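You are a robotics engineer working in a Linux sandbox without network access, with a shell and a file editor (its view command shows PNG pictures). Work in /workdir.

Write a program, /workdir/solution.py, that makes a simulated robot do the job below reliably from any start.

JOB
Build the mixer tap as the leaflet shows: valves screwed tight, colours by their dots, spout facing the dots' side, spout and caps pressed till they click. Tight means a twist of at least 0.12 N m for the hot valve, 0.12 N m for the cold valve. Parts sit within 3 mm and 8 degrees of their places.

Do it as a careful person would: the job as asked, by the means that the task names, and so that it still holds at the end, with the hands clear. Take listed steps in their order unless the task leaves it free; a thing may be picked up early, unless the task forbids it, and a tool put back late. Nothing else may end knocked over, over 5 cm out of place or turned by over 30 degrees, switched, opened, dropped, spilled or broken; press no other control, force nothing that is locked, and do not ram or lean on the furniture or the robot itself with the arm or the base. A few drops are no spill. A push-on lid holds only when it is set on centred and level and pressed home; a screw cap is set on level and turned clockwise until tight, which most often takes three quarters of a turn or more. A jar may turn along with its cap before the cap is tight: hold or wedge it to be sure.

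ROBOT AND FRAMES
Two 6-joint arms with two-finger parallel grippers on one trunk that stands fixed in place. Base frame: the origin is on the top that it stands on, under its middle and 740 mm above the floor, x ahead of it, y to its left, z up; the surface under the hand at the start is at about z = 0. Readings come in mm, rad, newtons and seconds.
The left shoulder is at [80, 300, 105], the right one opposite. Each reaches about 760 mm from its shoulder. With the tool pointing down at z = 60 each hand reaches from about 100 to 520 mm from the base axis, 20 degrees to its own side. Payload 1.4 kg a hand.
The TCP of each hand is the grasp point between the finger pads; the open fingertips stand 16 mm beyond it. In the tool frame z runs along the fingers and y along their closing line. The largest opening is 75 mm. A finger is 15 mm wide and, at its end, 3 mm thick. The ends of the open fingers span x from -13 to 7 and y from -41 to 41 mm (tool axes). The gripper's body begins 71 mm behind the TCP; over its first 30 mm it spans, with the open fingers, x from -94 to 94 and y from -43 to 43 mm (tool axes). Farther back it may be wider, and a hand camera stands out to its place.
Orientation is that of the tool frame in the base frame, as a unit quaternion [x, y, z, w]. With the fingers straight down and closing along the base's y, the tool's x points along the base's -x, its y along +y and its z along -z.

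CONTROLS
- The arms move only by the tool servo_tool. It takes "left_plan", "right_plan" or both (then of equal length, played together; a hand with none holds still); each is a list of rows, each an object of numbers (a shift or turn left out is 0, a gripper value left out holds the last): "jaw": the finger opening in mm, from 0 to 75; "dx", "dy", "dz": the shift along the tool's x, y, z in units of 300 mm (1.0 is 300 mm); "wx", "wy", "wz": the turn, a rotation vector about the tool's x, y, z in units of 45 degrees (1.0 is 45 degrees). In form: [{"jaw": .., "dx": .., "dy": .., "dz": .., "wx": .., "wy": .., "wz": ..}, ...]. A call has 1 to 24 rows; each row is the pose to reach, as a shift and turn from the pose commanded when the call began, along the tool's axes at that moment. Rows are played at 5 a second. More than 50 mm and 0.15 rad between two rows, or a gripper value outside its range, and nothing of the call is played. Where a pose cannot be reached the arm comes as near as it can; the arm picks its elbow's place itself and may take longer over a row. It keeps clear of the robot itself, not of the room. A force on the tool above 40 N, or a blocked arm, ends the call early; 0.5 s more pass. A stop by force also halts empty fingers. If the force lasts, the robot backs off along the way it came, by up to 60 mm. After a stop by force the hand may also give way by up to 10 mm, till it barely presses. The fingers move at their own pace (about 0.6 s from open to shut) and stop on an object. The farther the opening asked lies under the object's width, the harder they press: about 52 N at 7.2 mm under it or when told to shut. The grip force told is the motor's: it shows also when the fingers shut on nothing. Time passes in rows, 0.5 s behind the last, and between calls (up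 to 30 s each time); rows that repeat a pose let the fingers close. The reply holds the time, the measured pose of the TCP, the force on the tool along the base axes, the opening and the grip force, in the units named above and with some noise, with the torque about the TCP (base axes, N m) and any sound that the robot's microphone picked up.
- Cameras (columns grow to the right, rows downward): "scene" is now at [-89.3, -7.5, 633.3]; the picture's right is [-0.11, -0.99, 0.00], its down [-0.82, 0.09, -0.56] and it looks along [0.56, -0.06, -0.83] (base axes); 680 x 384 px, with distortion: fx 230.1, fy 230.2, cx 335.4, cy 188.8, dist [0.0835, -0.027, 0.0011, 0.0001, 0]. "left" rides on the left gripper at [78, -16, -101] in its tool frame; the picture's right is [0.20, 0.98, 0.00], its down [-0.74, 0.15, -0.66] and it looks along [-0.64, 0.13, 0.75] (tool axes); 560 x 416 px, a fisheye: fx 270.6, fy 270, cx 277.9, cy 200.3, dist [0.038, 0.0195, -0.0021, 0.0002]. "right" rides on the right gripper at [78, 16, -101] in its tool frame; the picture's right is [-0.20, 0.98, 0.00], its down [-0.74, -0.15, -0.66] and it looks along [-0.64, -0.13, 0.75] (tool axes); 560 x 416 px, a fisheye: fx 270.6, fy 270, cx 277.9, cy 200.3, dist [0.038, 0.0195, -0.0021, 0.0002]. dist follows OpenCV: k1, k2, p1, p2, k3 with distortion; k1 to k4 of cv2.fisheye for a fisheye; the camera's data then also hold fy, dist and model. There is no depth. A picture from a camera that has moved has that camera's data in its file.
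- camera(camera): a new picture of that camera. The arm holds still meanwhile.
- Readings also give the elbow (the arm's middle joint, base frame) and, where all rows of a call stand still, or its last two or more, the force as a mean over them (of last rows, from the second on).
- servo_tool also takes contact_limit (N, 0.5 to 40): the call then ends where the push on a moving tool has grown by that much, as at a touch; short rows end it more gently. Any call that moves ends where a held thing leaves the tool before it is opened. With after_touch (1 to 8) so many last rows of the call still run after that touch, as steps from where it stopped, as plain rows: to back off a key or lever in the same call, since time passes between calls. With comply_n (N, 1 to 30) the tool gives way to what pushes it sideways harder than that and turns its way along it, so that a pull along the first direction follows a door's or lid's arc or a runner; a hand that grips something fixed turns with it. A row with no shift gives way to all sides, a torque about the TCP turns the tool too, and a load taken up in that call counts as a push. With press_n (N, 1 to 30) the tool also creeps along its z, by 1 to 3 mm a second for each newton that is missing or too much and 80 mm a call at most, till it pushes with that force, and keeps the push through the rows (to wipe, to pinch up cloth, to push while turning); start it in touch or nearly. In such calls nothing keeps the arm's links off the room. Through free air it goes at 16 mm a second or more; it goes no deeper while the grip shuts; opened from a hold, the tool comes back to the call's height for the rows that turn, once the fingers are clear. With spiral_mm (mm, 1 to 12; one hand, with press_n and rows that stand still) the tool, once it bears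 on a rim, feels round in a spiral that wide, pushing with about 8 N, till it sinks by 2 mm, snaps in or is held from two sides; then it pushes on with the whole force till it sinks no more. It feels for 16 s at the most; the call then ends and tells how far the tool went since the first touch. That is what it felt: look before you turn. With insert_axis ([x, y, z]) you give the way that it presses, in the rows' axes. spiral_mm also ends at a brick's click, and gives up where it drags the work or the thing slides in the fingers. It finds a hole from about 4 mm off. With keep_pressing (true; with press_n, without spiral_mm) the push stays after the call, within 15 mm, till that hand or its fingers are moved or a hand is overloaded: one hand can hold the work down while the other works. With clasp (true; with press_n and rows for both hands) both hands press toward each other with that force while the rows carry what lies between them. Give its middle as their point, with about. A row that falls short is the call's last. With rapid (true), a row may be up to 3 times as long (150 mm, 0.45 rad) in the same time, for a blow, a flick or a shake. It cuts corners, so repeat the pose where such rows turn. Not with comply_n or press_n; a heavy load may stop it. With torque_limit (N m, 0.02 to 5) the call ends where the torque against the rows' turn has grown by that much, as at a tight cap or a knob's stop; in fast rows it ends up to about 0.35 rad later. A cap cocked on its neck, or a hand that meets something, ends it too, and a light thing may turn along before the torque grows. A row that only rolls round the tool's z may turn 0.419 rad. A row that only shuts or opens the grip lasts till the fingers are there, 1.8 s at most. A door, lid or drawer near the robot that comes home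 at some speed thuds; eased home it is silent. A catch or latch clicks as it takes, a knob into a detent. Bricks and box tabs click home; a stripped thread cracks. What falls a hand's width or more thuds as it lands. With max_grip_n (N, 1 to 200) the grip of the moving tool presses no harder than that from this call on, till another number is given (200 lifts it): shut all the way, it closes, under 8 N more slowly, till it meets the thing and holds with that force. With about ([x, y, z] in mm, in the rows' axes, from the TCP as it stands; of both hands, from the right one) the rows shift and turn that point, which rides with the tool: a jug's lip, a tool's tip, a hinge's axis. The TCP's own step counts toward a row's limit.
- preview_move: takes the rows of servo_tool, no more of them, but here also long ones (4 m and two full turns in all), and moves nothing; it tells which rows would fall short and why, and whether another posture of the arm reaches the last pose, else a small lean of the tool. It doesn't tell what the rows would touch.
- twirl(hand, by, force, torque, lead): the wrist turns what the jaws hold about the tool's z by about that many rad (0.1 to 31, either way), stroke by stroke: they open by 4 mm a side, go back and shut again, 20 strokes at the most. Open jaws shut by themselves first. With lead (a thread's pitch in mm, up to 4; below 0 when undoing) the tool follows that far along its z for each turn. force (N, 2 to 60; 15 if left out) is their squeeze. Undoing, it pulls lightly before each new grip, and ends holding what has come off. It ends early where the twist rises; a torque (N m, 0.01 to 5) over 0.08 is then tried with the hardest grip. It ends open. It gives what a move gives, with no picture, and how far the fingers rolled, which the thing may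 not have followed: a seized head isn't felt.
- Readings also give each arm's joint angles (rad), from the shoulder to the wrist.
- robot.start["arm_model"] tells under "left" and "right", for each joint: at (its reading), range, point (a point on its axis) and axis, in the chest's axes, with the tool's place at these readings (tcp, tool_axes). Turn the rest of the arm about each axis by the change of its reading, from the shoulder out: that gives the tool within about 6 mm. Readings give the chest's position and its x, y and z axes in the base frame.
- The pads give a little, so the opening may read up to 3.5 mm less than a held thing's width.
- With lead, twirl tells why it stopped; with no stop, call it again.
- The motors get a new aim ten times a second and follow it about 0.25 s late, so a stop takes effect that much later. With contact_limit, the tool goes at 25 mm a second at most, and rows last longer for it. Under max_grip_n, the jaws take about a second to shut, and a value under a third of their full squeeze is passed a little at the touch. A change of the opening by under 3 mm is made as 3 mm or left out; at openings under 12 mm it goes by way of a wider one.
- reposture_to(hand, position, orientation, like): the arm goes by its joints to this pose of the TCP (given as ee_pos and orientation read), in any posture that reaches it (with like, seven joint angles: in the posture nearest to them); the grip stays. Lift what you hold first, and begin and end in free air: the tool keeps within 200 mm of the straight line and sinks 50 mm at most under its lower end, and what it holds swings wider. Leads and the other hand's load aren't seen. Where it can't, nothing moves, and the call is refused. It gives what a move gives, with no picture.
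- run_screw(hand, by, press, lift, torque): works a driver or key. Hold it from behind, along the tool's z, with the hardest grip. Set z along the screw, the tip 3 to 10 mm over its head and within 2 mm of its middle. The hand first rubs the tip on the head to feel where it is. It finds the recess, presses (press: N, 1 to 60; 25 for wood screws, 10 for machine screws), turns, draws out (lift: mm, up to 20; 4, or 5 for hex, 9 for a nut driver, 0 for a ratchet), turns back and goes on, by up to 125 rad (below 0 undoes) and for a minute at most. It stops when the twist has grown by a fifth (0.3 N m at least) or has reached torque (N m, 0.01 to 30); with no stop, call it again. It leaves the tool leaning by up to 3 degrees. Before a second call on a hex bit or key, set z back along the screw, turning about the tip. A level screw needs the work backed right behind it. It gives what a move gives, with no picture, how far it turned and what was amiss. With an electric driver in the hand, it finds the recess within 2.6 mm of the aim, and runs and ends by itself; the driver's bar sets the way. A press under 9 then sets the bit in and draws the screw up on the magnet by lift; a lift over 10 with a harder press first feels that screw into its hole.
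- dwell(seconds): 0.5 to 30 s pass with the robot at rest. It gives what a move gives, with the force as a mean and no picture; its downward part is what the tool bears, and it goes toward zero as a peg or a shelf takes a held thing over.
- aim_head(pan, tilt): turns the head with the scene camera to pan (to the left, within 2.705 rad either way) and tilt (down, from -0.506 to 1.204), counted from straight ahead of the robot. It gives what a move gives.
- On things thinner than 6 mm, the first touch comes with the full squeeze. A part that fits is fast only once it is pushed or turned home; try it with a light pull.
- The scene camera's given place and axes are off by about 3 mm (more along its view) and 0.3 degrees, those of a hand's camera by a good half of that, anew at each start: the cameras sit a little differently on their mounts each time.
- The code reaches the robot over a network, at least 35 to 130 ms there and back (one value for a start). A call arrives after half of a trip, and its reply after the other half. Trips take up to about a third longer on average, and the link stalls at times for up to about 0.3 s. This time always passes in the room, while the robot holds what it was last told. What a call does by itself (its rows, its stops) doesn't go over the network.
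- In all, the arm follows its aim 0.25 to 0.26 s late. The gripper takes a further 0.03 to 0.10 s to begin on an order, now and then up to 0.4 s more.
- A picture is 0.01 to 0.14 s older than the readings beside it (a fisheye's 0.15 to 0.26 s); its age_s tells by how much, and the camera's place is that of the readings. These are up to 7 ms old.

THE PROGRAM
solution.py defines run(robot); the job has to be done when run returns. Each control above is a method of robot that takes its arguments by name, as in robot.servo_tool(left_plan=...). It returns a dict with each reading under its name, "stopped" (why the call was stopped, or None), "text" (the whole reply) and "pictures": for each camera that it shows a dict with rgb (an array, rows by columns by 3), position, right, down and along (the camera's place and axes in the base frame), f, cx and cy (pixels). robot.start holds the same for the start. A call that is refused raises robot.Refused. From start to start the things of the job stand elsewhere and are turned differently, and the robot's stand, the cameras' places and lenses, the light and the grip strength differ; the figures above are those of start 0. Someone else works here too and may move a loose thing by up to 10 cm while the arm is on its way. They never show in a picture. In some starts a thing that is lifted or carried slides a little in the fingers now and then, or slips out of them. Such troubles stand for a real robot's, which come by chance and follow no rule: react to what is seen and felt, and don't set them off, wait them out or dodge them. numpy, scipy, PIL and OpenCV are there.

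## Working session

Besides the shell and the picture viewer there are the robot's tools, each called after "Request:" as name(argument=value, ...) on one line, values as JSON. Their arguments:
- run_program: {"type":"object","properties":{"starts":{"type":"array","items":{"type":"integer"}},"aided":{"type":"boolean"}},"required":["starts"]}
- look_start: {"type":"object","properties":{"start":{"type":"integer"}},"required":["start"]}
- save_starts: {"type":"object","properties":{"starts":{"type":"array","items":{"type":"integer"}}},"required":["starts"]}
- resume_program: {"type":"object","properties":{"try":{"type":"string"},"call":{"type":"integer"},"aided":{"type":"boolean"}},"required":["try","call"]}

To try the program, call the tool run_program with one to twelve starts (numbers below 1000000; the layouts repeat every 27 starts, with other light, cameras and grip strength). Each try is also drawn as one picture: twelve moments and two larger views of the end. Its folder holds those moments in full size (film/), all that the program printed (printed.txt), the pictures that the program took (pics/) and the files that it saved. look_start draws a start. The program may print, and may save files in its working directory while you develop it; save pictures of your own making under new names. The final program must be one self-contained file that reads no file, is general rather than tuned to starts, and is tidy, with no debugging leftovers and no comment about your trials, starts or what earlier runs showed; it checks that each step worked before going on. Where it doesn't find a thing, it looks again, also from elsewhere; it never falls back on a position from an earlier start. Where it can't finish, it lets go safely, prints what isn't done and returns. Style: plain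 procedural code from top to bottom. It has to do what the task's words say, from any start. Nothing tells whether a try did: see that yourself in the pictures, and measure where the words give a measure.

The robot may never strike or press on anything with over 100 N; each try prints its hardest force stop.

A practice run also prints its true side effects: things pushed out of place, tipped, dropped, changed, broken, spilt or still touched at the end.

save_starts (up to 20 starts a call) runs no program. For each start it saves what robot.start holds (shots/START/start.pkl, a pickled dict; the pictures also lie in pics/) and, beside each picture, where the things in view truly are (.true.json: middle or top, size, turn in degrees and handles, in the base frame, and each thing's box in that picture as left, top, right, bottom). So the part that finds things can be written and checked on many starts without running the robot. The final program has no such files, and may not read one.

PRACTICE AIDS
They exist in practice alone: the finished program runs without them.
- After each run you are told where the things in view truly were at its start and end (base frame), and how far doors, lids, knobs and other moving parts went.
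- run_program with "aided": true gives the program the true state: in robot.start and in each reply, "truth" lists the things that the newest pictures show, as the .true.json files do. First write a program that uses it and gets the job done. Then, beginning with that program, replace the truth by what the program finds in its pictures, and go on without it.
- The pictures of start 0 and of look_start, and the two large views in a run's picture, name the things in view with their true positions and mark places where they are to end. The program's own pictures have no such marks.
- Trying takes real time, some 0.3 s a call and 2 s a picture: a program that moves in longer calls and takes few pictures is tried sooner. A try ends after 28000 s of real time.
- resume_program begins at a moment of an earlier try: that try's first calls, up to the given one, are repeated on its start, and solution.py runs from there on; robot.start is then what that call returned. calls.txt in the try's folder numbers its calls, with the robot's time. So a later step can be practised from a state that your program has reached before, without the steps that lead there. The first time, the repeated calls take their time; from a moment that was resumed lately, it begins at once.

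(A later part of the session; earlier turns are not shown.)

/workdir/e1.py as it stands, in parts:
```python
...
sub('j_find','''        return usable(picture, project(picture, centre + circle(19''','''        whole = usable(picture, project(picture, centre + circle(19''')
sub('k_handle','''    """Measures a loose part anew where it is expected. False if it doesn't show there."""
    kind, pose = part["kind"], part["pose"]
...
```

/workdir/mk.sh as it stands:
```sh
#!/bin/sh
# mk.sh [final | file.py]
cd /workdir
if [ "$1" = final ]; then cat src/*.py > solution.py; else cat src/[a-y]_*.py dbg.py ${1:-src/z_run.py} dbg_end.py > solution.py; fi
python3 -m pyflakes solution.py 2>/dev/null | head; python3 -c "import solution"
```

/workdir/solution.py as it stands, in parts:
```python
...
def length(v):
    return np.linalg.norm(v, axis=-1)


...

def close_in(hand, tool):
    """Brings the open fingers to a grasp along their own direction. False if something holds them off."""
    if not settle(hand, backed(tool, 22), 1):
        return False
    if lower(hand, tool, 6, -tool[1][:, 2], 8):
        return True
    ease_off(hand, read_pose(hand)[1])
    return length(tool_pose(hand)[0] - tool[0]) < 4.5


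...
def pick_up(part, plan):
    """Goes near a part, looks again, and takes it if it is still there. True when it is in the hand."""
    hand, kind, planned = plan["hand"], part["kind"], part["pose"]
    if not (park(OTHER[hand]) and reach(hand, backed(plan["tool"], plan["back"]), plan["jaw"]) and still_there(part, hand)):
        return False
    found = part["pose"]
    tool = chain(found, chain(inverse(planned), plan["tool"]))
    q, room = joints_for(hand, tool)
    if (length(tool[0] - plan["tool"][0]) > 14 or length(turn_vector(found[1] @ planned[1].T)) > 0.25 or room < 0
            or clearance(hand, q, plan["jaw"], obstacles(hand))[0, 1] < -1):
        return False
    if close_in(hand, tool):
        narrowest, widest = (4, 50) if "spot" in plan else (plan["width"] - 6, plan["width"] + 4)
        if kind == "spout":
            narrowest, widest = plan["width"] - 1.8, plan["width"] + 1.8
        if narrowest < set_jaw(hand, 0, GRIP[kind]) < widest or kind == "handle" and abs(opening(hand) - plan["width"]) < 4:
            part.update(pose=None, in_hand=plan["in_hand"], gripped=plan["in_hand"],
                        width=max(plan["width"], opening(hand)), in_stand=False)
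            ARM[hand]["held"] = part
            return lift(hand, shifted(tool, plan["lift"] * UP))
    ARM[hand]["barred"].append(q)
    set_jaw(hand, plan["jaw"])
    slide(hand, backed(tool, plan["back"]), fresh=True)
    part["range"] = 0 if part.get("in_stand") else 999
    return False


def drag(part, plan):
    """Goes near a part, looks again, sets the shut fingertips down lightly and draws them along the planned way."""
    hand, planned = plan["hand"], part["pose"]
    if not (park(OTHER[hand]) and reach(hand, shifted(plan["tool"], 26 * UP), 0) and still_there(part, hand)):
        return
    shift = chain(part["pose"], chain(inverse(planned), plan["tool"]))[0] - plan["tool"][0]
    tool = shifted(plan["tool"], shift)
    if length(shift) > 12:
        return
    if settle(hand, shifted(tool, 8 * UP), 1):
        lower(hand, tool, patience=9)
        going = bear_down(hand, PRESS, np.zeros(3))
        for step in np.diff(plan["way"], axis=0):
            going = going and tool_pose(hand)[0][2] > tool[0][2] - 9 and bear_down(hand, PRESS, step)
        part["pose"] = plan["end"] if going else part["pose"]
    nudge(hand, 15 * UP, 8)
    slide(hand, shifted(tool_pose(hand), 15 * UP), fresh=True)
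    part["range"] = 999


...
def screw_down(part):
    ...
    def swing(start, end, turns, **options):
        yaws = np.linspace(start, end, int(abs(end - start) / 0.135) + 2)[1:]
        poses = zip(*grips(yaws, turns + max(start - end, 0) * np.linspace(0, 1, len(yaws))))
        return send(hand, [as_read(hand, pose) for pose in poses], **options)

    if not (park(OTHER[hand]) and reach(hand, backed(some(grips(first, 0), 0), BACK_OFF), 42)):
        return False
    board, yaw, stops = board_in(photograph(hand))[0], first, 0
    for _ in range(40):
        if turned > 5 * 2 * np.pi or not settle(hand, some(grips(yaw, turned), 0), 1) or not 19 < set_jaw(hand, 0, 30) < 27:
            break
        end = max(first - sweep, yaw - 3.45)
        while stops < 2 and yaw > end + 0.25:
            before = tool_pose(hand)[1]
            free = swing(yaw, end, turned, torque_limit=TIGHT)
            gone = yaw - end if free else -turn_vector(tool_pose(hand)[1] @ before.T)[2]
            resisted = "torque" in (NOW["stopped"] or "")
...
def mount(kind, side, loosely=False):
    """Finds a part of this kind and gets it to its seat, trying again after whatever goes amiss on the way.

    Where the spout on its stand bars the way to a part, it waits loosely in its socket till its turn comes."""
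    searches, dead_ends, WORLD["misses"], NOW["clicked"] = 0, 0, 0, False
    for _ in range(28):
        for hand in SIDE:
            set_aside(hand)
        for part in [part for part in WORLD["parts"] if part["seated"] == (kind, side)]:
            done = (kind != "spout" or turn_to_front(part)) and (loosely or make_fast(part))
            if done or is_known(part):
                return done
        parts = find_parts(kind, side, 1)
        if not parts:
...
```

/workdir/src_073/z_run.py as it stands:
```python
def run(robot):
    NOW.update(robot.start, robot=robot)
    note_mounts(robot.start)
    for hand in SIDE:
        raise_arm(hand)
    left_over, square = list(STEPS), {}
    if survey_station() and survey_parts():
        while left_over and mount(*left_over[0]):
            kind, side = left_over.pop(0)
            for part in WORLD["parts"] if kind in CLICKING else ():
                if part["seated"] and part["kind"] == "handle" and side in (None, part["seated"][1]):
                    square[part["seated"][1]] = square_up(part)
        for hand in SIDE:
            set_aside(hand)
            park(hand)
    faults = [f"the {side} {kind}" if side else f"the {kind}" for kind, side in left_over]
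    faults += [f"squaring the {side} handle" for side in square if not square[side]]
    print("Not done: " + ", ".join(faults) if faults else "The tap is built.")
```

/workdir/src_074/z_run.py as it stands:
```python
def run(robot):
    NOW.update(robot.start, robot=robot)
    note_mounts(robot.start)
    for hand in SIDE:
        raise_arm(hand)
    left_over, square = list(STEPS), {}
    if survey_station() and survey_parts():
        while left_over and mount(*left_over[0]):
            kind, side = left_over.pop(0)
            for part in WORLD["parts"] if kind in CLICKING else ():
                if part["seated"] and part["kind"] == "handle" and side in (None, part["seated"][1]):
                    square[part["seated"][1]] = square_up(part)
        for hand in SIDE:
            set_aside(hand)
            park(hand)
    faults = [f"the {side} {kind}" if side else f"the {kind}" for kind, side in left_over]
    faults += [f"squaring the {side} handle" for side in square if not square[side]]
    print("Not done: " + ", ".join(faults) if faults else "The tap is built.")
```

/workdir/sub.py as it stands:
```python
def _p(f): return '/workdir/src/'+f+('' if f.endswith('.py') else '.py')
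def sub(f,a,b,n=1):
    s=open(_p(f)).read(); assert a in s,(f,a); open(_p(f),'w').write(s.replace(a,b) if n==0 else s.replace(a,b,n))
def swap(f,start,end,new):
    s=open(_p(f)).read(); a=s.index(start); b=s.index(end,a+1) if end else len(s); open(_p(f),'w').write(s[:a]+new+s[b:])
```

```bash
cd /workdir; ./fl.sh 075_start149 334 356 200 | grep -v "^ *[0-9]* *lower"; ./fl.sh 075_start149 420 505 150 | grep -v "^ *[0-9]* *lower" | head -40; sed -n 1,140p src/c_plan.py
```

```text
 335 put_in_place -> None 
 336 off_seat pic cover [275.7 60.3 62. ] t0 -> [-0.48, 0.001, 5.0] 
 336 mount -> True 
 336 parts [' spout [ 292.3 -135.1 7. ] t0', 'cold cap [430.8 338.4 -0.1] t0', 'hot cap [ 108.3 -106.1 0.1] t0', ' handle [ 141.5 -167.3 -0.6] t0', ' handle [681.3 339.3 0. ] t0']
 336 mount handle hot
 336 plan_for [ handle [ 141.5 -167.3 -0.6] t0, handle [681.3 339.3 0. ] t0] hot -> [ handle [ 141.5 -167.3 -0.6] t0, plan left w57 j75 s-0.6 tool [ 147. -164.7 18.3] lean 30] 
 336 pick_up handle [ 141.5 -167.3 -0.6] t0 plan left w57 j75 s-0.6 tool [ 147. -164.7 18.3] lean 30
 336 back_out left None
 337 back_out -> None 
 337 pick_up -> False 
 337 plan_for [ handle [ 141.5 -167.3 -0.6] t0, handle [681.3 339.3 0. ] t0] hot -> [ handle [ 141.5 -167.3 -0.6] t0, plan left w57 j75 s-0.6 tool [ 147.6 -164.5 17.6] lean 38] 
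 337 pick_up handle [ 141.5 -167.3 -0.6] t0 plan left w57 j75 s-0.6 tool [ 147.6 -164.5 17.6] lean 38
 337 back_out left None
 337 back_out -> None 
 340 refit pic handle [ 141.5 -167.3 -0.6] t0 -> True 
 349 measure_held -> True shift [-0.2 -0.2 -0.4] turn [ 0.4 -0.9 -0.6]
 349 pick_up -> True 
 349 put_in_place left hot False
 349 feed left [-75. 0. 88.5] t0
 349 back_out left [[ 0.6 -0.1 11.2 8. ]
 350 back_out -> None 
 350 feed -> False 
 351 feed left [-75. 0. 88.5] t0
 351 back_out left [[ 0.6 -0.1 11.2 8. ]
 352 back_out -> None 
 426 observe own -> sd 1.3 b0.4 foot [ 75.2 -0.4 104.6] t8.8 y89.8 [ 77.9 -1. 114. ] y3 t9
 427 observe oth -> sd 0.6 b0.8 foot [ 75.4 -1.5 104.7] t9.1 y89.5 [ 77.9 -1. 114. ] y3 t9
 427 nudge_up
 430 observe own -> sd 0.7 b0.5 foot [ 76.3 -9.4 118.9] t11.0 y89.4 [ 77.9 -9.5 128. ] y3 t11
 431 observe oth -> sd 0.5 b0.7 foot [ 76.2 -9.6 119.1] t11.2 y89.3 [ 77.9 -9.5 128. ] y3 t11
 431 feed -> False 
 432 feed left [75. 0. 88.5] t0
 436 observe own -> sd 1.5 b0.6 foot [ 73.6 0.2 119.9] t0.5 y90.0 [ 75.8 -1.7 129. ] y4 t1
 437 observe oth -> sd 0.6 b0.8 foot [ 73.9 -0.5 119.9] t0.4 y90.0 [ 75.8 -1.7 129. ] y4 t1
 456 observe own -> sd 1.2 b0.5 foot [75. -0.2 96.9] t1.3 y90.2 [ 77.9 -2.4 106. ] y4 t1
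 457 observe oth -> sd 0.6 b0.8 foot [75.1 -0.9 96.9] t1.1 y90.3 [ 77.9 -2.4 106. ] y4 t1
 457 nudge_up
 460 observe own -> sd 0.7 b0.7 foot [ 75. -5.5 120. ] t0.3 y90.2 [ 77.2 -7.4 129. ] y4 t0
 461 observe oth -> sd 0.5 b0.8 foot [ 74.9 -5.7 120.1] t0.1 y90.3 [ 77.2 -7.4 129. ] y4 t0
 465 observe own -> sd 0.6 b0.7 foot [ 75. 0.6 119.2] t0.3 y90.1 [ 77.9 -1. 128. ] y3 t1
 466 observe oth -> sd 0.5 b0.8 foot [ 75. 0.4 119.2] t0.4 y90.3 [ 77.9 -1. 128. ] y3 t1
 478 observe own -> sd 1.2 b0.6 foot [ 74.6 0.8 111.8] t0.5 y89.8 [ 77.2 -1.7 120. ] y3 t14
 479 observe oth -> sd 0.6 b0.9 foot [ 74.8 0.5 111.7] t0.7 y89.6 [ 77.2 -1.7 120. ] y3 t14
 479 nudge_up
 482 observe own -> sd 1.2 b0.6 foot [ 75.3 -6.1 118.6] t18.4 y89.4 [ 77.2 -4.5 127. ] y3 t16
 483 observe oth -> sd 0.6 b0.8 foot [ 75.2 -6.2 118.7] t18.5 y89.4 [ 77.2 -4.5 127. ] y3 t16
 483 feed -> False 
 484 feed left [75. 0. 88.5] t0
 488 observe own -> sd 1.6 b0.9 foot [ 74.9 -1. 117.9] t1.2 y90.7 [ 77.2 -1.7 127. ] y3 t2
 489 observe oth -> sd 0.7 b0.8 foot [ 74.8 -0.2 117.9] t1.6 y91.2 [ 77.2 -1.7 127. ] y3 t2
 499 observe own -> sd 1.4 b1.5 foot [ 75.7 7.1 110.7] t1.1 y90.0 [ 77.9 4.7 120. ] y2 t5
 500 observe oth -> sd 0.7 b0.7 foot [ 75.6 6.9 111. ] t0.6 y90.0 [ 77.9 4.7 120. ] y2 t5
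 500 nudge_up
 503 observe own -> sd 1.3 b1.4 foot [ 74. 1.8 117.6] t8.2 y89.8 [ 77.2 -0.3 127. ] y2 t7
 504 observe oth -> sd 0.7 b0.8 foot [ 74.1 1.2 117.7] t7.3 y89.9 [ 77.2 -0.3 127. ] y2 t7
# ------------------------------------------------------------------ choosing grasps

PAD = np.array([-3.0, 0.0, 7.0])
BACK_OFF = 45.0
YAWS = np.radians(np.arange(-180, 180, 15.0))
# How far a part is lifted when picked, and where its foot hovers before it goes in.
LIFT = {"valve": 32.0, "cover": 20.0, "handle": 20.0, "cap": 20.0, "spout": 30.0}
ENTRY_Z = {"valve": SOCKET_TOP, "cover": STEM_TOP, "handle": STEM_TOP, "cap": STEM_TOP, "spout": SOCKET_TOP}
HOVER = 7.0
# The hand sinks by this much while it presses the spout home.
SINK = 20.0
PAST = {"valve": 55.0, "cover": 80.0, "handle": 92.0, "cap": 109.8, "spout": 56.0}
LYING = np.radians(8)
# A standing or lying part is dragged with the fingertips set on its top: so far along its axis, and so far above that.
CROWN = {"cover": (26, 0), "handle": (17, 0), "cap": (12.5, 0)}
FLANK = {"valve": (27.5, 11.5), "cover": (9, 18.5), "cap": (6, 9.5), "spout": (75, 9)}
# The height of its middle and the tilt with which a part is set down halfway to being turned over.
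ON_EDGE = {"cover": (19.0, 88), "handle": (25.0, 88), "cap": (10.5, 98)}
SYMMETRY = {"valve": YAWS, "cover": YAWS, "cap": YAWS, "handle": YAWS[::6], "spout": np.zeros(1)}


def working_hands():
    return [hand for hand in SIDE if ARM[hand]["calibrated"]]


def rate(hand, poses, jaw, solids, load=None, on_table=False, slack=0.02):
    """A score for each tool pose from the room in its joints and around it; far below zero where it won't do.

    A hand that holds its part already makes do with a little less room than was planned for."""
    q, room = joints_for(hand, poses)
    score = np.full(room.shape, -99.0)
    reached = room > 0.012
    for barred in ARM[hand]["barred"]:
        reached &= length((q - barred) * LEVERS) > 45
    if reached.any():
        gap = clearance(hand, q[reached], jaw, solids, load, slack, on_table).min(1)
        merit = 1.5 * np.sqrt(np.minimum(room[reached], 0.25) / 0.25) + 1.5 * np.sqrt(np.clip(gap / 10, 0, 1))
        score[reached] = np.where(gap > (-1.0 if ARM[hand]["held"] else 1.0), merit - 3, -99)
    return score


def backed(poses, distance):
    return poses[0] - distance * poses[1][..., 2], poses[1]


def some(poses, index):
    return poses[0][index], poses[1][index]


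def around(points, axes, floor, pad=PAD, rise=False):
    """Tool poses that have these points between the pads, drawn back or else raised till the fingertips clear the floor."""
    p = points - (axes @ pad[..., None])[..., 0]
    lowest = p[..., 2] + np.minimum(-11 * axes[..., 2, 0], 5 * axes[..., 2, 0]) + 16 * axes[..., 2, 2]
    way = UP if rise else -axes[..., 2] / np.maximum(-axes[..., 2:, 2], 0.3)
    return p + np.maximum(floor - lowest, 0)[..., None] * way, axes


def family(yaws, z, lean, width, jaw, merit, skew=0, roll=0, pad=PAD, bend=0):
    """Grasps that differ in their turn about the part's axis. They bring the point at height z on it to pad.

    On the spout, bend moves them on along its arc."""
    return np.array([(yaw, *np.radians([lean, skew, roll, bend]), z, width, jaw, merit, *pad) for yaw in yaws])


def rough_valve_grasps():
    """Grasps that serve only to shift a lying valve: skewed ones turn it as the fingers shut, others pinch it lengthwise."""
    across = [family(YAWS, z, sign * lean, width, jaw + abs(skew) / 3, -abs(lean - 100) / 100 - abs(skew) / 30 - cost, skew)
              for z, width, jaw, cost in ((27.5, 24, 42, 0), (27.5, 24, 32, 0.5), (9, 18, 32, 0.6), (9, 18, 25, 0.8), (56, 8, 24, 1))
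              for lean in (55, 75, 98, 120, 135, 143) for sign in (-1, 1) for skew in (-45, -25, 0, 25, 45)]
    lengthwise = [family(np.radians(np.arange(0, 360, 3)), z, 90 + lean, z, z + 16, -cost, 0, sign * (90 + roll),
                         (x + out * np.cos(way), sign * z / 2, deep + out * np.sin(way)))
                  for z, out, cost in ((46, 5.5, 0.7), (34, 7.5, 1.0)) for sign in (-1, 1)
                  for x, deep, way, lean, roll in ((5, 11, 0, 0, 12), (4.5, 15.5, 0.8, 8, 8), (4.5, 15.5, 0.8, 16, 0),
                                                   (4.5, 15.5, 0.8, 0, 16), (4.5, 15.5, 0.8, 16, 16), (0, 16, 1.57, 12, 0))]
    return across + lengthwise


def grasp_families(kind, upright):
    leans = (-25, -15, 0, 10, 20, 30, 38, 44, 47, 50, 53)
    if kind == "valve":
        return [family(YAWS, 27.5, lean, 24, jaw, -min(abs(lean), 60) / 100 - cost) for jaw, cost in ((42, 0), (33, 0.5))
                for lean in (*range(-75, -50, 3), *range(-45, 61, 15), *range(66, 80, 3))]
    if kind == "handle":
        return [family(YAWS[first::6], 8.5, lean, width, jaw, -abs(lean - 20) / 50 - cost)
                for first, width, jaw, cost in ((0, 57, 75, 0), (3, 30, 48, 1.2)) for lean in leans]
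    if kind == "spout":
        riser = [family([yaw], z, lean, 18, jaw, -z / 80 - abs(abs(lean) - 60) / 60 - cost) for jaw, cost in ((44, 0), (32, 0.8))
                 for z in (48, 65, 85) for yaw in YAWS for lean in (-90, -75, -60, -45, 30, 45, 60, 75, 90)]
        return riser + [family([yaw], ARC_CENTRE[2], lean, 18, 38, -3 - bend / 200 - abs(abs(lean) - 90) / 90, bend=bend)
                        for bend in (0, 55, 90, 130, 175) for yaw in YAWS[::2]
                        for lean in (*range(-130, -49, 20), *range(50, 131, 20))]
    z, width = (6, 37) if kind == "cover" else (4, 19)
    if not upright:
        fallen = (-160, -140, -133, -130, -127, -110, -90, -70, -55, -48, -43, -39, 50, 55, 60, 70, 90, 110, 138, 142, 145, 160, 180)
        return [family(YAWS, high, lean, width, width + 16, -abs(abs(lean) % 180 - 50) / 200, pad=(pad, 0, 11.5))
                for lean in fallen for high in (4, z + 4) for pad in (-5, 0)]
    return [family(YAWS, z + high, lean, width, width + spare, -min(abs(lean - 20), 45) / 50 - high / 8 - (spare < 18) / 2)
            for lean in leans for spare in (18, 10) for high in (0, 8 if kind == "cover" else 3)]


def picks(hand, part, pose, solids, rough=False):
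    """The best way to take the part at this pose, for each family of grasps that has one."""
    kind, upright = part["kind"], is_upright(pose)
    rough = rough and kind == "valve" and not upright
    families = rough_valve_grasps() if rough else grasp_families(kind, upright)
    member, table = np.repeat(np.arange(len(families)), [len(rows) for rows in families]), np.vstack(families)
    yaw, lean, skew, roll, bend, z, width, jaw, merit = table[:, :9].T
    local = ARC_CENTRE + np.einsum("nij,nj->ni", rot(0, bend), z[:, None] * UP - ARC_CENTRE)
    points, gripped = pose[0] + local @ pose[1].T, rot(2, skew) @ pose[1]
    axes = gripped @ rot(0, bend) @ tool_axes(yaw, lean) @ rot(2, roll)
    tools = around(points, axes, pose[0][2] + (22 if kind == "valve" else 2.5) if upright else 2.0, table[:, 9:], kind != "valve")
    askew = np.abs(axes[:, 2, 1]) * (roll == 0)
    score = np.where((axes[:, 2, 2] < 0.02) & (askew < (0.55 if rough else 0.3)), merit - 2 * askew, -99)
    lift, back = LIFT[kind] if upright else 18.0, 30.0 if rough else BACK_OFF
    score[joints_for(hand, shifted(tools, lift * UP))[1] < 0.012] = -99
    solids = solids + moved(SOLIDS[kind], pose)
    for size in set(jaw):
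        for distance, share in ((0, 0.6), (back, 0.2), (18, 0.2), (9, 0), (0.7 * back, 0)):
            k = np.nonzero((score > -50) & (jaw == size))[0]
            rating = rate(hand, backed(some(tools, k), distance), size, solids, on_table=True)
            score[k] += np.where(rating < -50, -99, rating * share)
    found = []
    for i in set(member[score > -50]):
        k = np.argmax(np.where(member == i, score, -999))
        spin = rot(2, yaw[k] if kind in ("cover", "cap") else 0)
        in_hand = chain(inverse(some(tools, k)), (points[k] - gripped[k] @ local[k], gripped[k] @ spin))
        found.append(dict(hand=hand, tool=some(tools, k), in_hand=in_hand, width=width[k], jaw=jaw[k],
                          lift=lift, back=back, score=score[k], ease=score[k]))
    return sorted(found, key=lambda pick: -pick["score"])


def rate_places(hand, kind, in_hand, width, poses, rise, solids, on_table=False):
    """Scores for setting a held part down at these poses from the height rise, and for letting go there."""
    tools = chain(poses, inverse(in_hand))
    score = rate(hand, shifted(tools, rise * UP), width, solids, load_balls(kind, in_hand))
    for way, share in ((tools, 0.7), (backed(tools, 25), 0.1)):
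        k = score > -50
        rating = rate(hand, some(way, k), width + 12, solids, on_table=on_table)
        score[k] += np.where(rating < -50, -99, rating * share)
    return score
```

```bash
cd /workdir; cat > ed.py <<'E'
from sub import *
sub('k_handle','''def close_in(hand, tool):''','''def needs_new_plan(part, shift):
    """Whether a part was just found too far off to go on. The arms may disagree on a far place, so each new plan allows more."""
    off = length(shift) > min(13 + 4 * part.get("replans", 0), 22)
    part["replans"] = part.get("replans", 0) + off
    return off


def close_in(hand, tool):''')
sub('k_handle','''    if (length(tool[0] - plan["tool"][0]) > 14 or length(''','''    if (needs_new_plan(part, tool[0] - plan["tool"][0]) or length(''')
sub('k_handle','''    if length(shift) > 12:
        return
''','''    if needs_new_plan(part, shift):
        return
''')
sub('l_mount','for _ in range(28):','for _ in range(40):')
E
python3 ed.py; ./mk.sh; awk 'length>140' solution.py | head
```

```text
        arm={h:dict(ARM[h],held=ARM[h]['held'] and dict(ARM[h]['held']),barred=list(ARM[h]['barred'])) for h in SIDE},world=dict(WORLD,fixtures=dict(WORLD['fixtures']),parts=[dict(p) for p in WORLD['parts']],board_views=[]))
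    if r['stopped'] or 'out of reach' in t: log('STOP',r['stopped'],[l[:200] for l in t.split('\n') if 'out of reach' in l] or (t[:200] if r['stopped']=='refused' else ''))
    if 'press_n' in k: log('PRESS',('spiral' if 'spiral_mm' in k else k['press_n']),where([h for h in SIDE if h+'_plan' in k][0]),[l[:200] for l in t.split('\n') if not l.startswith(('left','right','chest','head','t:','truth'))])
        if 'way' in v: return 'plan %s drag s%.1f g%.1f tool %s lean %d y_z %.2f shift %s'%(v['hand'],v['score'],v['gain'],v['tool'][0],np.degrees(np.arccos(-v['tool'][1][2,2])),v['tool'][1][2,1],v['way'][-1])
        if 'tool' in v: return 'plan %s w%d j%d s%.1f tool %s lean %d%s'%(v['hand'],v['width'],v['jaw'],v['score'],v['tool'][0],np.degrees(np.arccos(-v['tool'][1][2,2])),' spot %s'%v['spot'][0] if 'spot' in v else '')
    if isinstance(v,tuple) and len(v)==2 and isinstance(v[1],np.ndarray) and v[1].shape==(3,3): return '%s t%.0f'%(v[0],np.degrees(tilt_of(v[1])))
for n in('mount','look_on_seat','square_up','take_again','turn_by','back_out','press_again','drag','pick_up','put_down','put_in_place','screw_down','inspect','feed'): traced(n,True)
    return ['%s y%d t%d'%(chain(inverse(b),(np.array(c),np.eye(3)))[0],(y-np.degrees(yaw_of(b[1]))+180)%360-180,t) for c,y,t in true_of(k or 'spout') if length((np.array(c)-tool_pose(h)[0])*FLAT)<70]
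    log('observe','own' if h==camera else 'oth','->','None' if r is None else 'sd %.1f'%least_sure(r)[0],TRUTH['b'],'foot',l[0],'t%.1f y%.1f'%(np.degrees(tilt_of(l[1])),np.degrees(yaw_of(l[1]))),*tnote(h)); return r
    if TRUTH['tag'][-1:]==['press_home'] and not NOW['clicked']: log('push',where(hand),'turn',np.degrees(turn_vector(read_pose(hand)[1]@ARM[hand]['aim'][1].T)) if ARM[hand]['aim'] else '')
```

Request:
run_program(starts=[142,150,151,152,153,154,155,156,157,158,159,160], aided=true)

```text
start 142: the program ran to its end; ended at 1351 s after 692 calls; force stops 0; side effects: none; picture: runs/076_start142/film.png
truly, at the start (base frame, mm): valve cover middle [546.0, 352.0, 13.0], turned 39.0 degrees; cross handle middle [340.0, 347.0, 9.0], turned 10.0 degrees; valve cover middle [164.0, 55.0, 13.0], turned -168.0 degrees; cross handle middle [163.0, -133.0, 9.0], turned -10.0 degrees; hot valve middle [492.0, 102.0, 11.0], turned -169.0 degrees; index cap middle [15.0, -106.0, 6.0], turned 7.0 degrees; cold valve middle [478.0, 380.0, 11.0], turned -156.0 degrees; index cap middle [465.0, 462.0, 6.0], turned -87.0 degrees; spout middle [260.0, -104.0, 88.0], turned -135.0 degrees; tap leaflet middle [591.0, -66.0, 133.0], turned -135.0 degrees
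truly, at the end (base frame, mm): valve cover middle [378.0, 166.0, 75.0], turned 25.0 degrees; cross handle middle [378.0, 166.0, 97.0], turned -45.0 degrees; valve cover middle [273.0, 60.0, 75.0], turned -48.0 degrees; cross handle middle [272.0, 60.0, 97.0], turned 47.0 degrees; index cap middle [378.0, 166.0, 113.0], turned -169.0 degrees; index cap middle [272.0, 60.0, 113.0], turned -166.0 degrees; spout middle [295.0, 143.0, 123.0], turned -135.0 degrees
The tap is built.

start 150: the program ran to its end; ended at 1580 s after 799 calls; force stops 0; side effects: none; picture: runs/076_start150/film.png
truly, at the start (base frame, mm): valve cover middle [249.0, 156.0, 13.0], turned 21.0 degrees; valve cover middle [379.0, -23.0, 13.0], turned 162.0 degrees; cross handle middle [167.0, 187.0, 9.0], turned -108.0 degrees; hot valve middle [522.0, 127.0, 11.0], turned 98.0 degrees; index cap middle [82.0, -47.0, 6.0], turned -76.0 degrees; cold valve middle [610.0, 202.0, 11.0], turned 36.0 degrees; index cap middle [455.0, 376.0, 6.0], turned 42.0 degrees; spout middle [260.0, -104.0, 88.0], turned -135.0 degrees; tap leaflet middle [525.0, -131.0, 133.0], turned -130.0 degrees
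truly, at the end (base frame, mm): valve cover middle [272.0, 60.0, 75.0], turned -10.0 degrees; cross handle middle [272.0, 60.0, 97.0], turned -139.0 degrees; valve cover middle [378.0, 167.0, 75.0], turned -137.0 degrees; cross handle middle [378.0, 166.0, 97.0], turned -136.0 degrees; index cap middle [378.0, 166.0, 113.0], turned 87.0 degrees; index cap middle [272.0, 60.0, 113.0], turned -63.0 degrees; spout middle [295.0, 143.0, 123.0], turned -135.0 degrees
The tap is built.

start 151: the program ran to its end; ended at 1771 s after 917 calls; force stops 0; side effects: none; picture: runs/076_start151/film.png
truly, at the start (base frame, mm): valve cover middle [304.0, 135.0, 13.0], turned 114.0 degrees; cross handle middle [195.0, -82.0, 9.0], turned 60.0 degrees; valve cover middle [452.0, -170.0, 13.0], turned -93.0 degrees; cross handle middle [537.0, -182.0, 9.0], turned 174.0 degrees; hot valve middle [234.0, -4.0, 11.0], turned 163.0 degrees; index cap middle [730.0, -6.0, 6.0], turned 115.0 degrees; cold valve middle [177.0, 44.0, 11.0], turned 161.0 degrees; index cap middle [89.0, -43.0, 6.0], turned 135.0 degrees; spout middle [640.0, 107.0, 88.0], turned 0.0 degrees; tap leaflet middle [487.0, 354.0, 133.0], turned 1.0 degrees
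truly, at the end (base frame, mm): valve cover middle [516.0, 0.0, 75.0], turned 70.0 degrees; cross handle middle [515.0, 0.0, 97.0], turned -178.0 degrees; valve cover middle [365.0, 0.0, 75.0], turned -16.0 degrees; cross handle middle [365.0, 0.0, 97.0], turned -92.0 degrees; index cap middle [365.0, 0.0, 113.0], turned 85.0 degrees; index cap middle [515.0, 0.0, 113.0], turned 32.0 degrees; spout middle [440.0, -43.0, 123.0], turned 0.0 degrees
The tap is built.

start 152: the program ran to its end; ended at 1417 s after 725 calls; force stops 1, the hardest at 43 N; side effects: none; picture: runs/076_start152/film.png
truly, at the start (base frame, mm): valve cover middle [415.0, 304.0, 13.0], turned 0.0 degrees; cross handle middle [265.0, 397.0, 9.0], turned -117.0 degrees; valve cover middle [227.0, 179.0, 13.0], turned -30.0 degrees; cross handle middle [143.0, 5.0, 9.0], turned 5.0 degrees; hot valve middle [469.0, 75.0, 11.0], turned 169.0 degrees; index cap middle [210.0, -188.0, 6.0], turned -11.0 degrees; cold valve middle [605.0, 149.0, 11.0], turned -32.0 degrees; index cap middle [663.0, 164.0, 6.0], turned -148.0 degrees; spout middle [260.0, -104.0, 88.0], turned -135.0 degrees; tap leaflet middle [496.0, -169.0, 133.0], turned -145.0 degrees
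truly, at the end (base frame, mm): valve cover middle [379.0, 166.0, 75.0], turned 90.0 degrees; cross handle middle [272.0, 60.0, 97.0], turned 133.0 degrees; valve cover middle [272.0, 60.0, 75.0], turned 45.0 degrees; cross handle middle [378.0, 166.0, 97.0], turned 43.0 degrees; index cap middle [378.0, 166.0, 113.0], turned 49.0 degrees; index cap middle [272.0, 60.0, 113.0], turned 89.0 degrees; spout middle [295.0, 143.0, 123.0], turned -135.0 degrees
The tap is built.

start 153: the program ran to its end; ended at 2167 s after 1147 calls; force stops 0; side effects: none; picture: runs/076_start153/film.png
truly, at the start (base frame, mm): valve cover middle [497.0, 493.0, 13.0], turned 103.0 degrees; cross handle middle [210.0, 215.0, 9.0], turned -178.0 degrees; valve cover middle [330.0, -239.0, 13.0], turned -39.0 degrees; cross handle middle [147.0, 29.0, 9.0], turned -79.0 degrees; hot valve middle [538.0, 79.0, 11.0], turned 63.0 degrees; index cap middle [29.0, -153.0, 6.0], turned -22.0 degrees; cold valve middle [647.0, 213.0, 11.0], turned 102.0 degrees; index cap middle [708.0, 318.0, 6.0], turned 65.0 degrees; spout middle [260.0, -104.0, 88.0], turned -135.0 degrees; tap leaflet middle [596.0, -64.0, 133.0], turned -134.0 degrees
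truly, at the end (base frame, mm): valve cover middle [379.0, 166.0, 75.0], turned 101.0 degrees; cross handle middle [379.0, 166.0, 97.0], turned -132.0 degrees; valve cover middle [272.0, 60.0, 75.0], turned -54.0 degrees; cross handle middle [272.0, 60.0, 97.0], turned -131.0 degrees; index cap middle [272.0, 60.0, 113.0], turned -14.0 degrees; spout middle [295.0, 144.0, 123.0], turned -135.0 degrees
The tap is built.

start 154: the program ran to its end; ended at 1691 s after 821 calls; force stops 0; side effects: none; picture: runs/076_start154/film.png
truly, at the start (base frame, mm): valve cover middle [240.0, 601.0, 13.0], turned 163.0 degrees; cross handle middle [447.0, 580.0, 9.0], turned 102.0 degrees; valve cover middle [27.0, 119.0, 13.0], turned -149.0 degrees; cross handle middle [213.0, -47.0, 9.0], turned -73.0 degrees; hot valve middle [327.0, 418.0, 11.0], turned 159.0 degrees; index cap middle [374.0, -137.0, 6.0], turned 39.0 degrees; cold valve middle [384.0, 645.0, 11.0], turned 179.0 degrees; index cap middle [287.0, 739.0, 6.0], turned 59.0 degrees; spout middle [357.0, 60.0, 88.0], turned -90.0 degrees; tap leaflet middle [563.0, 303.0, 133.0], turned -87.0 degrees
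truly, at the end (base frame, mm): valve cover middle [250.0, 335.0, 75.0], turned -169.0 degrees; cross handle middle [250.0, 335.0, 97.0], turned 88.0 degrees; valve cover middle [250.0, 185.0, 75.0], turned 106.0 degrees; cross handle middle [250.0, 185.0, 97.0], turned -90.0 degrees; index cap middle [250.0, 335.0, 113.0], turned 113.0 degrees; index cap middle [250.0, 185.0, 113.0], turned -74.0 degrees; spout middle [207.0, 256.0, 123.0], turned -85.0 degrees
The tap is built.

start 155: the program ran to its end; ended at 1288 s after 685 calls; force stops 1, the hardest at 40 N; side effects: none; picture: runs/076_start155/film.png
truly, at the start (base frame, mm): valve cover middle [293.0, 299.0, 13.0], turned -89.0 degrees; cross handle middle [473.0, 81.0, 9.0], turned -53.0 degrees; valve cover middle [197.0, -92.0, 13.0], turned 34.0 degrees; cross handle middle [228.0, 170.0, 9.0], turned 17.0 degrees; hot valve middle [658.0, 224.0, 11.0], turned 3.0 degrees; index cap middle [153.0, -6.0, 6.0], turned 172.0 degrees; cold valve middle [412.0, 373.0, 11.0], turned -34.0 degrees; index cap middle [400.0, 543.0, 6.0], turned 36.0 degrees; spout middle [295.0, -69.0, 88.0], turned -135.0 degrees; tap leaflet middle [694.0, 19.0, 133.0], turned -142.0 degrees
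truly, at the end (base frame, mm): valve cover middle [414.0, 202.0, 75.0], turned -42.0 degrees; cross handle middle [308.0, 95.0, 97.0], turned -134.0 degrees; valve cover middle [308.0, 96.0, 75.0], turned -24.0 degrees; cross handle middle [414.0, 202.0, 97.0], turned 46.0 degrees; index cap middle [414.0, 202.0, 113.0], turned -74.0 degrees; index cap middle [308.0, 95.0, 113.0], turned -55.0 degrees; spout middle [331.0, 179.0, 123.0], turned -135.0 degrees
The tap is built.

start 156: the program ran to its end; ended at 1801 s after 877 calls; force stops 0; side effects: none; picture: runs/076_start156/film.png
truly, at the start (base frame, mm): valve cover middle [569.0, 309.0, 13.0], turned 151.0 degrees; cross handle middle [235.0, 176.0, 9.0], turned 179.0 degrees; valve cover middle [346.0, -48.0, 13.0], turned 90.0 degrees; cross handle middle [105.0, 156.0, 9.0], turned 91.0 degrees; hot valve middle [498.0, 104.0, 11.0], turned 24.0 degrees; index cap middle [-41.0, -125.0, 6.0], turned 128.0 degrees; cold valve middle [607.0, 135.0, 11.0], turned 136.0 degrees; index cap middle [559.0, 392.0, 6.0], turned 138.0 degrees; spout middle [224.0, -139.0, 88.0], turned -135.0 degrees; tap leaflet middle [497.0, -186.0, 133.0], turned -143.0 degrees
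truly, at the end (base frame, mm): valve cover middle [343.0, 131.0, 75.0], turned -149.0 degrees; cross handle middle [343.0, 131.0, 97.0], turned -136.0 degrees; valve cover middle [236.0, 25.0, 75.0], turned -150.0 degrees; cross handle middle [237.0, 25.0, 97.0], turned 47.0 degrees; index cap middle [343.0, 131.0, 113.0], turned 127.0 degrees; index cap middle [237.0, 25.0, 113.0], turned -11.0 degrees; spout middle [260.0, 108.0, 123.0], turned -135.0 degrees
The tap is built.

start 157: the program ran to its end; ended at 1506 s after 771 calls; force stops 0; side effects: none; picture: runs/076_start157/film.png
truly, at the start (base frame, mm): valve cover middle [639.0, 321.0, 13.0], turned 62.0 degrees; cross handle middle [468.0, 494.0, 9.0], turned -2.0 degrees; valve cover middle [160.0, -34.0, 13.0], turned 105.0 degrees; cross handle middle [354.0, -54.0, 9.0], turned -161.0 degrees; hot valve middle [315.0, 275.0, 11.0], turned 111.0 degrees; index cap middle [69.0, -149.0, 6.0], turned 7.0 degrees; cold valve middle [431.0, 318.0, 11.0], turned 84.0 degrees; index cap middle [611.0, 450.0, 6.0], turned -106.0 degrees; spout middle [260.0, -104.0, 88.0], turned -135.0 degrees; tap leaflet middle [593.0, -114.0, 133.0], turned -131.0 degrees
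truly, at the end (base frame, mm): valve cover middle [273.0, 61.0, 75.0], turned 49.0 degrees; cross handle middle [378.0, 166.0, 97.0], turned -45.0 degrees; valve cover middle [378.0, 166.0, 75.0], turned -107.0 degrees; cross handle middle [272.0, 60.0, 98.0], turned 132.0 degrees; index cap middle [378.0, 166.0, 113.0], turned 142.0 degrees; index cap middle [272.0, 60.0, 113.0], turned -136.0 degrees; spout middle [295.0, 143.0, 123.0], turned -135.0 degrees
The tap is built.

start 158: the program ran to its end; ended at 1492 s after 768 calls; force stops 0; side effects: none; picture: runs/076_start158/film.png
truly, at the start (base frame, mm): valve cover middle [139.0, 516.0, 13.0], turned 179.0 degrees; cross handle middle [-33.0, 482.0, 9.0], turned -53.0 degrees; valve cover middle [150.0, -43.0, 13.0], turned 99.0 degrees; cross handle middle [358.0, -25.0, 9.0], turned -117.0 degrees; hot valve middle [364.0, 358.0, 11.0], turned -154.0 degrees; index cap middle [273.0, 12.0, 6.0], turned -137.0 degrees; cold valve middle [399.0, 534.0, 11.0], turned -139.0 degrees; index cap middle [214.0, 589.0, 6.0], turned -88.0 degrees; spout middle [357.0, 110.0, 88.0], turned -90.0 degrees; tap leaflet middle [582.0, 222.0, 133.0], turned -89.0 degrees
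truly, at the end (base frame, mm): valve cover middle [250.0, 235.0, 75.0], turned 119.0 degrees; cross handle middle [250.0, 235.0, 97.0], turned -90.0 degrees; valve cover middle [250.0, 386.0, 75.0], turned -127.0 degrees; cross handle middle [250.0, 385.0, 97.0], turned -92.0 degrees; index cap middle [250.0, 385.0, 113.0], turned -91.0 degrees; index cap middle [250.0, 235.0, 113.0], turned -159.0 degrees; spout middle [207.0, 309.0, 123.0], turned -89.0 degrees
The tap is built.

start 159: the program ran to its end; ended at 1640 s after 767 calls; force stops 0; side effects: none; picture: runs/076_start159/film.png
truly, at the start (base frame, mm): valve cover middle [192.0, 381.0, 13.0], turned 164.0 degrees; cross handle middle [255.0, 542.0, 9.0], turned 3.0 degrees; valve cover middle [126.0, -73.0, 13.0], turned -8.0 degrees; cross handle middle [331.0, 141.0, 9.0], turned 31.0 degrees; hot valve middle [423.0, 371.0, 11.0], turned 29.0 degrees; index cap middle [-66.0, 85.0, 6.0], turned -144.0 degrees; cold valve middle [354.0, 463.0, 11.0], turned 0.0 degrees; index cap middle [444.0, 448.0, 6.0], turned -147.0 degrees; spout middle [189.0, 37.0, 88.0], turned -135.0 degrees; tap leaflet middle [446.0, 2.0, 133.0], turned -139.0 degrees
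truly, at the end (base frame, mm): valve cover middle [307.0, 308.0, 75.0], turned -111.0 degrees; cross handle middle [308.0, 308.0, 97.0], turned -134.0 degrees; valve cover middle [201.0, 202.0, 75.0], turned 71.0 degrees; cross handle middle [202.0, 201.0, 97.0], turned 43.0 degrees; index cap middle [308.0, 308.0, 113.0], turned -69.0 degrees; index cap middle [202.0, 202.0, 113.0], turned 149.0 degrees; spout middle [224.0, 285.0, 123.0], turned -134.0 degrees
The tap is built.

start 160: the program ran to its end; ended at 1268 s after 710 calls; force stops 0; side effects: none; picture: runs/076_start160/film.png
truly, at the start (base frame, mm): valve cover middle [500.0, 117.0, 13.0], turned -80.0 degrees; cross handle middle [191.0, 219.0, 9.0], turned -7.0 degrees; valve cover middle [158.0, -64.0, 13.0], turned -77.0 degrees; cross handle middle [405.0, 22.0, 9.0], turned 159.0 degrees; hot valve middle [567.0, 97.0, 11.0], turned 43.0 degrees; index cap middle [145.0, -162.0, 6.0], turned -146.0 degrees; cold valve middle [638.0, 188.0, 11.0], turned -130.0 degrees; index cap middle [551.0, 341.0, 6.0], turned -47.0 degrees; spout middle [260.0, -104.0, 88.0], turned -135.0 degrees; tap leaflet middle [587.0, -131.0, 133.0], turned -136.0 degrees
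truly, at the end (base frame, mm): valve cover middle [378.0, 166.0, 75.0], turned -50.0 degrees; cross handle middle [378.0, 166.0, 97.0], turned 42.0 degrees; valve cover middle [272.0, 60.0, 75.0], turned -2.0 degrees; cross handle middle [272.0, 60.0, 97.0], turned -137.0 degrees; index cap middle [378.0, 166.0, 113.0], turned -130.0 degrees; index cap middle [272.0, 60.0, 113.0], turned -62.0 degrees; spout middle [295.0, 143.0, 123.0], turned -135.0 degrees
The tap is built.
```

```bash
cd /workdir; cp -r src src_076; python3 summ.py 076 | cut -c1-1300
```

```text
076_start142 o3 calls 692 cpu 150 | 72:va-ho L z-0.4 | 149:va-co L z0.43 | 233:co-ho L z-0.8 | 287:co-co L z-0.2 | 336:ha-ho L z-0.4/3 | 374:ha-co L STOP@389(the held thing left th) feed!389 o4 is_upturned!405 L w z-0.6/-4 | 452:ca-ho L w snap F25 z-0.3 | 508:sq-ha o z-0.0/-4 o z-0.0/-4 take_again@512 o z-0.0/-1 o z0.13/-0 | 531:ca-co L w snap F0 z-1.0 | 569:sq-ha o z0.05/-3 o z-0.1/-2 | 575:sp-No R w miss@615 w z1.40/0 true0 t0 z0.11/1 z0.04/0 z0.23/0 z-2.7/0 z-2.3/0 z0.07/0 snap F17 z-1.1/-1 | 659:sq-ha o z-0.0/0 o z-0.1/0 | 666:sq-ha o z-0.2/-3 o z-0.1/-7 take_again@671 o z-0.1/5 o z0.07/-2 o z-0.1/2
076_start150 o13 calls 799 cpu 224 | 102:va-ho L z-0.2 | 179:va-co L~ o L z0.53 | 283:co-ho L STOP@295(the held thing left th) feed!295 L z-1.1 | 344:co-co o L z-0.0 | 397:ha-ho L miss@427 z-1.6/1 | 455:ha-co L refit!457 pick_up!457 o L w miss@502 z-0.1/-4 | 531:ca-ho R refit!536 pick_up!536 L w w c? snap F18 z-0.3 | 594:sq-ha o z-0.1/-1 o z0.43/-1 | 599:ca-co L w snap F22 z-0.5 | 655:sq-ha o z-0.1/-4 o z-0.0/-1 | 661:sp-No R w miss@699 miss@714 miss@730 w z2.56/-1 true-1 t1 z-0.4/-1 z-0.2/-0 z-2.1/-1 z-1.8/0 z-2.2/-0 z-1.9/0 snap F19 z-2.3/0 | 785:sq-ha o z0.03/0 o z0.00/-1 | 792:sq-ha o z0.36/-1 o z-0.0/-1
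076_start151 o14 calls 917 cpu 186 | 123:va-ho L z-0.1 | 227:va-co R~ o L w z-0.0 | 403:co-ho R z-0.9 | 450:co-co L z-0.5 | 502:ha-ho R w z-0.3/1 | 551:ha-co L pick_up!556 L w z-0.7/1 | 605:ca-ho R drag@605 p4 p4 p4 p4 p4 p4 p4 back_out!629 o R w snap F11 zNone o z0.42 | 680:sq-ha o z-0.0/-1 o z0.01/-2 | 686:ca-co R w snap F23 z-1.1 | 739:sq-ha o z0.06/2 o z0.17/1 | 743:sp-No L w miss@785 miss@802 miss@816 miss@836 w z-0.9/-3 z2.28/2 z0.94/1 true1 t1 z1.26/1 z1.39/1 z0.70/1 z0.06/-0 z0.81/-0 z-0.0/-0 snap F19 z-1.3/-1 | 903:sq-ha o z0.16/-3 o z-0.1/-4 | 910:sq-ha o z0.17/2 o z0.20/2
076_start152 o3 calls 725 cpu 177 | 67:va-ho L~ o R w z-0.6 | 180:va-co L~ o R z-0.0 | 284:co-ho L z-0.1 | 333:co-co R z-1.1 | 384:ha-ho L z-0.2/-1 | 426:ha-co L w z-0.8/2 | 472:ca-ho L w snap F23 z-1.3 | 532:sq-ha o z-0.1/-2 o z-0.2/-2 | 537:ca-co L w snap F20 z-1.8 | 592:sq-ha o z-0.0/1 o z0.03/-1 | 597:sp-No R w w miss@638 w miss@657 w w z0.06/1 true1 t1 z-0.0/1 z0.03/1 z0.20/0 z-0.0/0 z-0.1/-2 z-0.4/-0 snap STOP@705(the force on the tool ) F17 z-0.7/0 | 710:sq-ha o z0.09/-2 o z-0.1/-1 | 717:sq-ha o z0.09/-2 o z0.19/-2
076_start153 o21 calls 1147 cpu 286 | 132:va-ho L~ o L w miss@195 z-0.1 | 260:va-co L~ o L w miss@316 w miss@336 feed!340 o L w pspiral z0.28 | 441:co-ho L z-0.4 | 490:co-co R c? z-0.5 | 543:ha-ho L w z-0.1/-0 | 592:ha-co R w z-0.5/-3 | 639:ca-ho L pick_up!644 L drag@644 refit!647 o L pick_up!659 L drag@659 p4 p4 p4 o L w w snap F22 z0.28 | 741:sq-ha o z0.01/3 o z0.31/3 | 745:ca-co L w snap F20 z-2.5 | 802:sq-ha o z0.52/5 o z0.44/3 take_again@807 o z-0.1/1 o z0.08/1 | 832:sp-No R w miss@874 miss@891 miss@908 miss@929 miss@950 miss@972 miss@994 miss@1013 miss@1035 feed!1039 miss@1062 miss@1081 w z0.89/1 true0 t1 z-0.2/1 z-0.1/0 z-0.1/0 z-1.5/-1 snap F15 z-4.0/-1 | 1133:sq-ha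 o z0.31/3 o z0.09/2 | 1140:sq-ha o z0.11/4 o z-0.1/2
076_start154 o20 calls 821 cpu 251 | 113:va-ho L~ o L w z0.48 | 228:va-co L z-0.1 | 316:co-ho L z-0.2 | 365:co-co L STOP@381(the held thing left th) thud feed!381 o R~ o2 L z-0.9 | 468:ha-ho L z0.38/-0 | 508:ha-co L w z-0.6/1 | 559:ca-ho L w miss@596 snap F14 z-0.5 | 624:sq-ha o z-0.1/1 o z0.21/-1 | 629:ca-co L w snap F0 z-0.8 | 668:sq-ha o z0.18/3 o z0.16/3 | 672:sp-No R refit!677 w w o z0.13/1 take_again@720 o z-0.7/1 o z-5.4/6 press_again@745 take_again@745 nw nw nw nw true5 t2 snap F21 press_again!779 z-0.7/1 | 780:sq-ha reach@782 o z0.24/4 o z0.15/4 take_again@791 o z0.37/1 o z0.37/-1 | 814:sq-ha o z0.16/-2 o z0.06/0
076_start155 o5 calls 685 cpu 172 | 76:va-ho L~ o L w STOP@135(the force on the tool ) z-0.2 | 178:va-co L w miss@216 miss@236 z0.09 | 303:co-ho L z-0.7 | 351:co-co L z-1.3 | 401:ha-ho L z-0.7/-0 | 436:ha-co L refit!438 pick_up!438 o L z-0.3/-1 | 480:ca-ho L w snap F0 z-0.3 | 516:sq-ha o z0.16/-6 o z0.01/-2 take_again@521 o z-0.0/2 o z-0.1/-1 | 540:ca-co L w snap F18 z-0.5 | 591:sq-ha o z-0.1/1 o z-0.0/3 | 597:sp-No R w w z1.82/-0 true0 t1 z0.05/0 z0.10/0 z0.09/0 z0.11/0 z0.22/0 z0.21/-0 snap F22 z-1.3/0 | 671:sq-ha o z-0.0/1 o z-0.1/1 | 678:sq-ha o z0.58/1 o z0.04/1
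076_start156 o21 calls 877 cpu 245 | 143:va-ho L~ o R w miss@205 miss@224 pspiral z-0.4 | 291:va-co L~ o L w c? miss@350 miss@369 z-0.0 | 439:co-ho L z-0.4 | 488:co-co L refit!490 pick_up!490 L z-1.0 | 538:ha-ho L w c? z-0.1/-0 | 582:ha-co R reach@591 held@591 pick_up!593 o R reach@610 reach@613 reach@616 w z-0.5/-0 | 651:ca-ho R w snap F13 reach@694 z-0.8 | 696:sq-ha o z0.07/1 o z0.04/-0 | 703:ca-co L w snap F20 z-1.1 | 754:sq-ha o z0.44/2 o z0.12/1 | 760:sp-No R w miss@797 w z2.26/-0 true0 t0 z0.99/-1 z0.66/-0 z0.53/-0 z-1.8/-0 z-2.4/-0 z-0.2/-0 z-0.1/-0 snap F21 z-2.6/-1 | 862:sq-ha o z0.01/1 o z0.22/0 | 869:sq-ha o z-0.0/3 o z0.09/3
076_start157 o10 calls 771 cpu 166 | 96:va-ho L w z0.01 | 183:va-co L w miss@216 miss@237 feed!241 o L w pspiral z0.28 | 338:co-ho L z-1.0 | 385:co-co L z-0.7 | 434:ha-ho L w z-0.1/-2 | 480:ha-co R w z-0.6/0 | 529:ca-ho L w snap F21 z-1.1 | 586:sq-ha o z0.10/-35 o z-0.0/-35 take_again@591 o z0.16/0 o z-0.0/3 | 610:ca-co L w c? snap F17 z-1.0 | 661:sq-ha o z-0.2/2 o z-0.2/4 | 665:sp-No R refit!670 w w z2.04/-0 true0 t0 z-0.1/-0 z-0.0/-0 z0.27/0 z0.30/-0 z0.21/0 snap F16 z-1.4/-0 | 734:sq-ha o z-0.3/5 o z-0.0/3 take_again@741 o z-0.0/-3 o z0.09/-3 | 764:sq-ha o z-0.0/0 o z-0.1/1
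076_start158 o8 calls 768 cpu 192 | 86:va-ho L~ o L w w c? z0.05 | 200:va-co L held@209 pick_up!212 o L~ o L STOP@248(the held thing left th) pick_up!249 o L z0.16 | 327:co-ho L z-1.4 | 377:co-co L z-0.7 | 427:ha-ho L w z-1.0/0 | 479:ha-co L w zNone o z-0.0/1 | 536:ca-ho L w snap F16 z-1.1 | 582:sq-ha o z-0.0/-2 o z-0.1/-4 | 587:ca-co L w snap F0 z-0.8 | 624:sq-ha o z-0.0/2 o z-0.2/-1 | 629:sp-No R w w miss@672 nw nw nw w z0.58/-0 true-1 t1 z0.49/-0 z0.57/-0 z0.75/0 z0.37/-0 z-0.5/1 z-0.7/-14 z-1.5/-11 z-0.4/-1 snap F19 z-2.3/3 | 732:sq-ha o z0.09/-2 reach@738 o z0.28/-2 | 742:sq-ha o z-0.1/-8 o z0.05/-4 take_again@747 o z0.03/2 o z0.14/1
076_start159 o12 calls 767 cpu 231 | 89:va-ho L~ o L z0.48 | 196:va-co L~ o L z0.31 | 303:co-ho L z-0.7 | 350:co-co L z-0.6 | 396:ha-ho L w z-0.4/-0 | 448:ha-co L w z-0.1/1 | 490:ca-ho L w w snap F10 z-0.9 | 538:sq-ha o z0.22/2 o z-0.1/1 | 543:ca-co L w snap F9 z-1.0 | 583:sq-ha o z0.08/-2 o z0.11/-2 | 587:sp-No R STOP@605(the held thing left th) feed!605 o L held@621 pick_up!624 o L w miss@663 o z-0.1/1 take_again@687 o z0.05/-1 o z-0.7/-1 press_again@713 take_again@713 w z0.31/0 true0 t3 z0.79/1 z-0.2/-0 z0.03/0 z-0.0/0 z1.01/0 snap F16 press_again!752 z-2.0/-0 | 753:sq-ha o z0.17/-2 o z-0.1/0 | 760:sq-ha o z-0.0/2 o z-0.1/2
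076_start160 o4 calls 710 cpu 154 | 69:va-ho L~ o L miss@125 z0.05 | 188:va-co L held@198 z-0.1 | 265:co-ho L z-1.2 | 318:co-co L z-1.1 | 371:ha-ho L w miss@414 z-0.2/-0 | 444:ha-co R refit!449 pick_up!449 o L z-0.6/-0 | 492:ca-ho L w snap F25 z-1.6 | 550:sq-ha o z0.14/-4 o z-0.1/-3 | 554:ca-co L w snap F21 z-0.8 | 602:sq-ha o z-0.1/-3 o z-0.1/-2 | 608:sp-No R w miss@648 w z1.77/-1 true-1 t0 z0.26/-1 z-0.1/-0 z-0.3/0 z-0.6/0 z-0.4/0 z-0.3/-1 snap F19 z-1.3/-0 | 694:sq-ha o z-0.0/-0 o z-0.1/-0 | 702:sq-ha o z-0.2/-0 o z-0.0/-3
```

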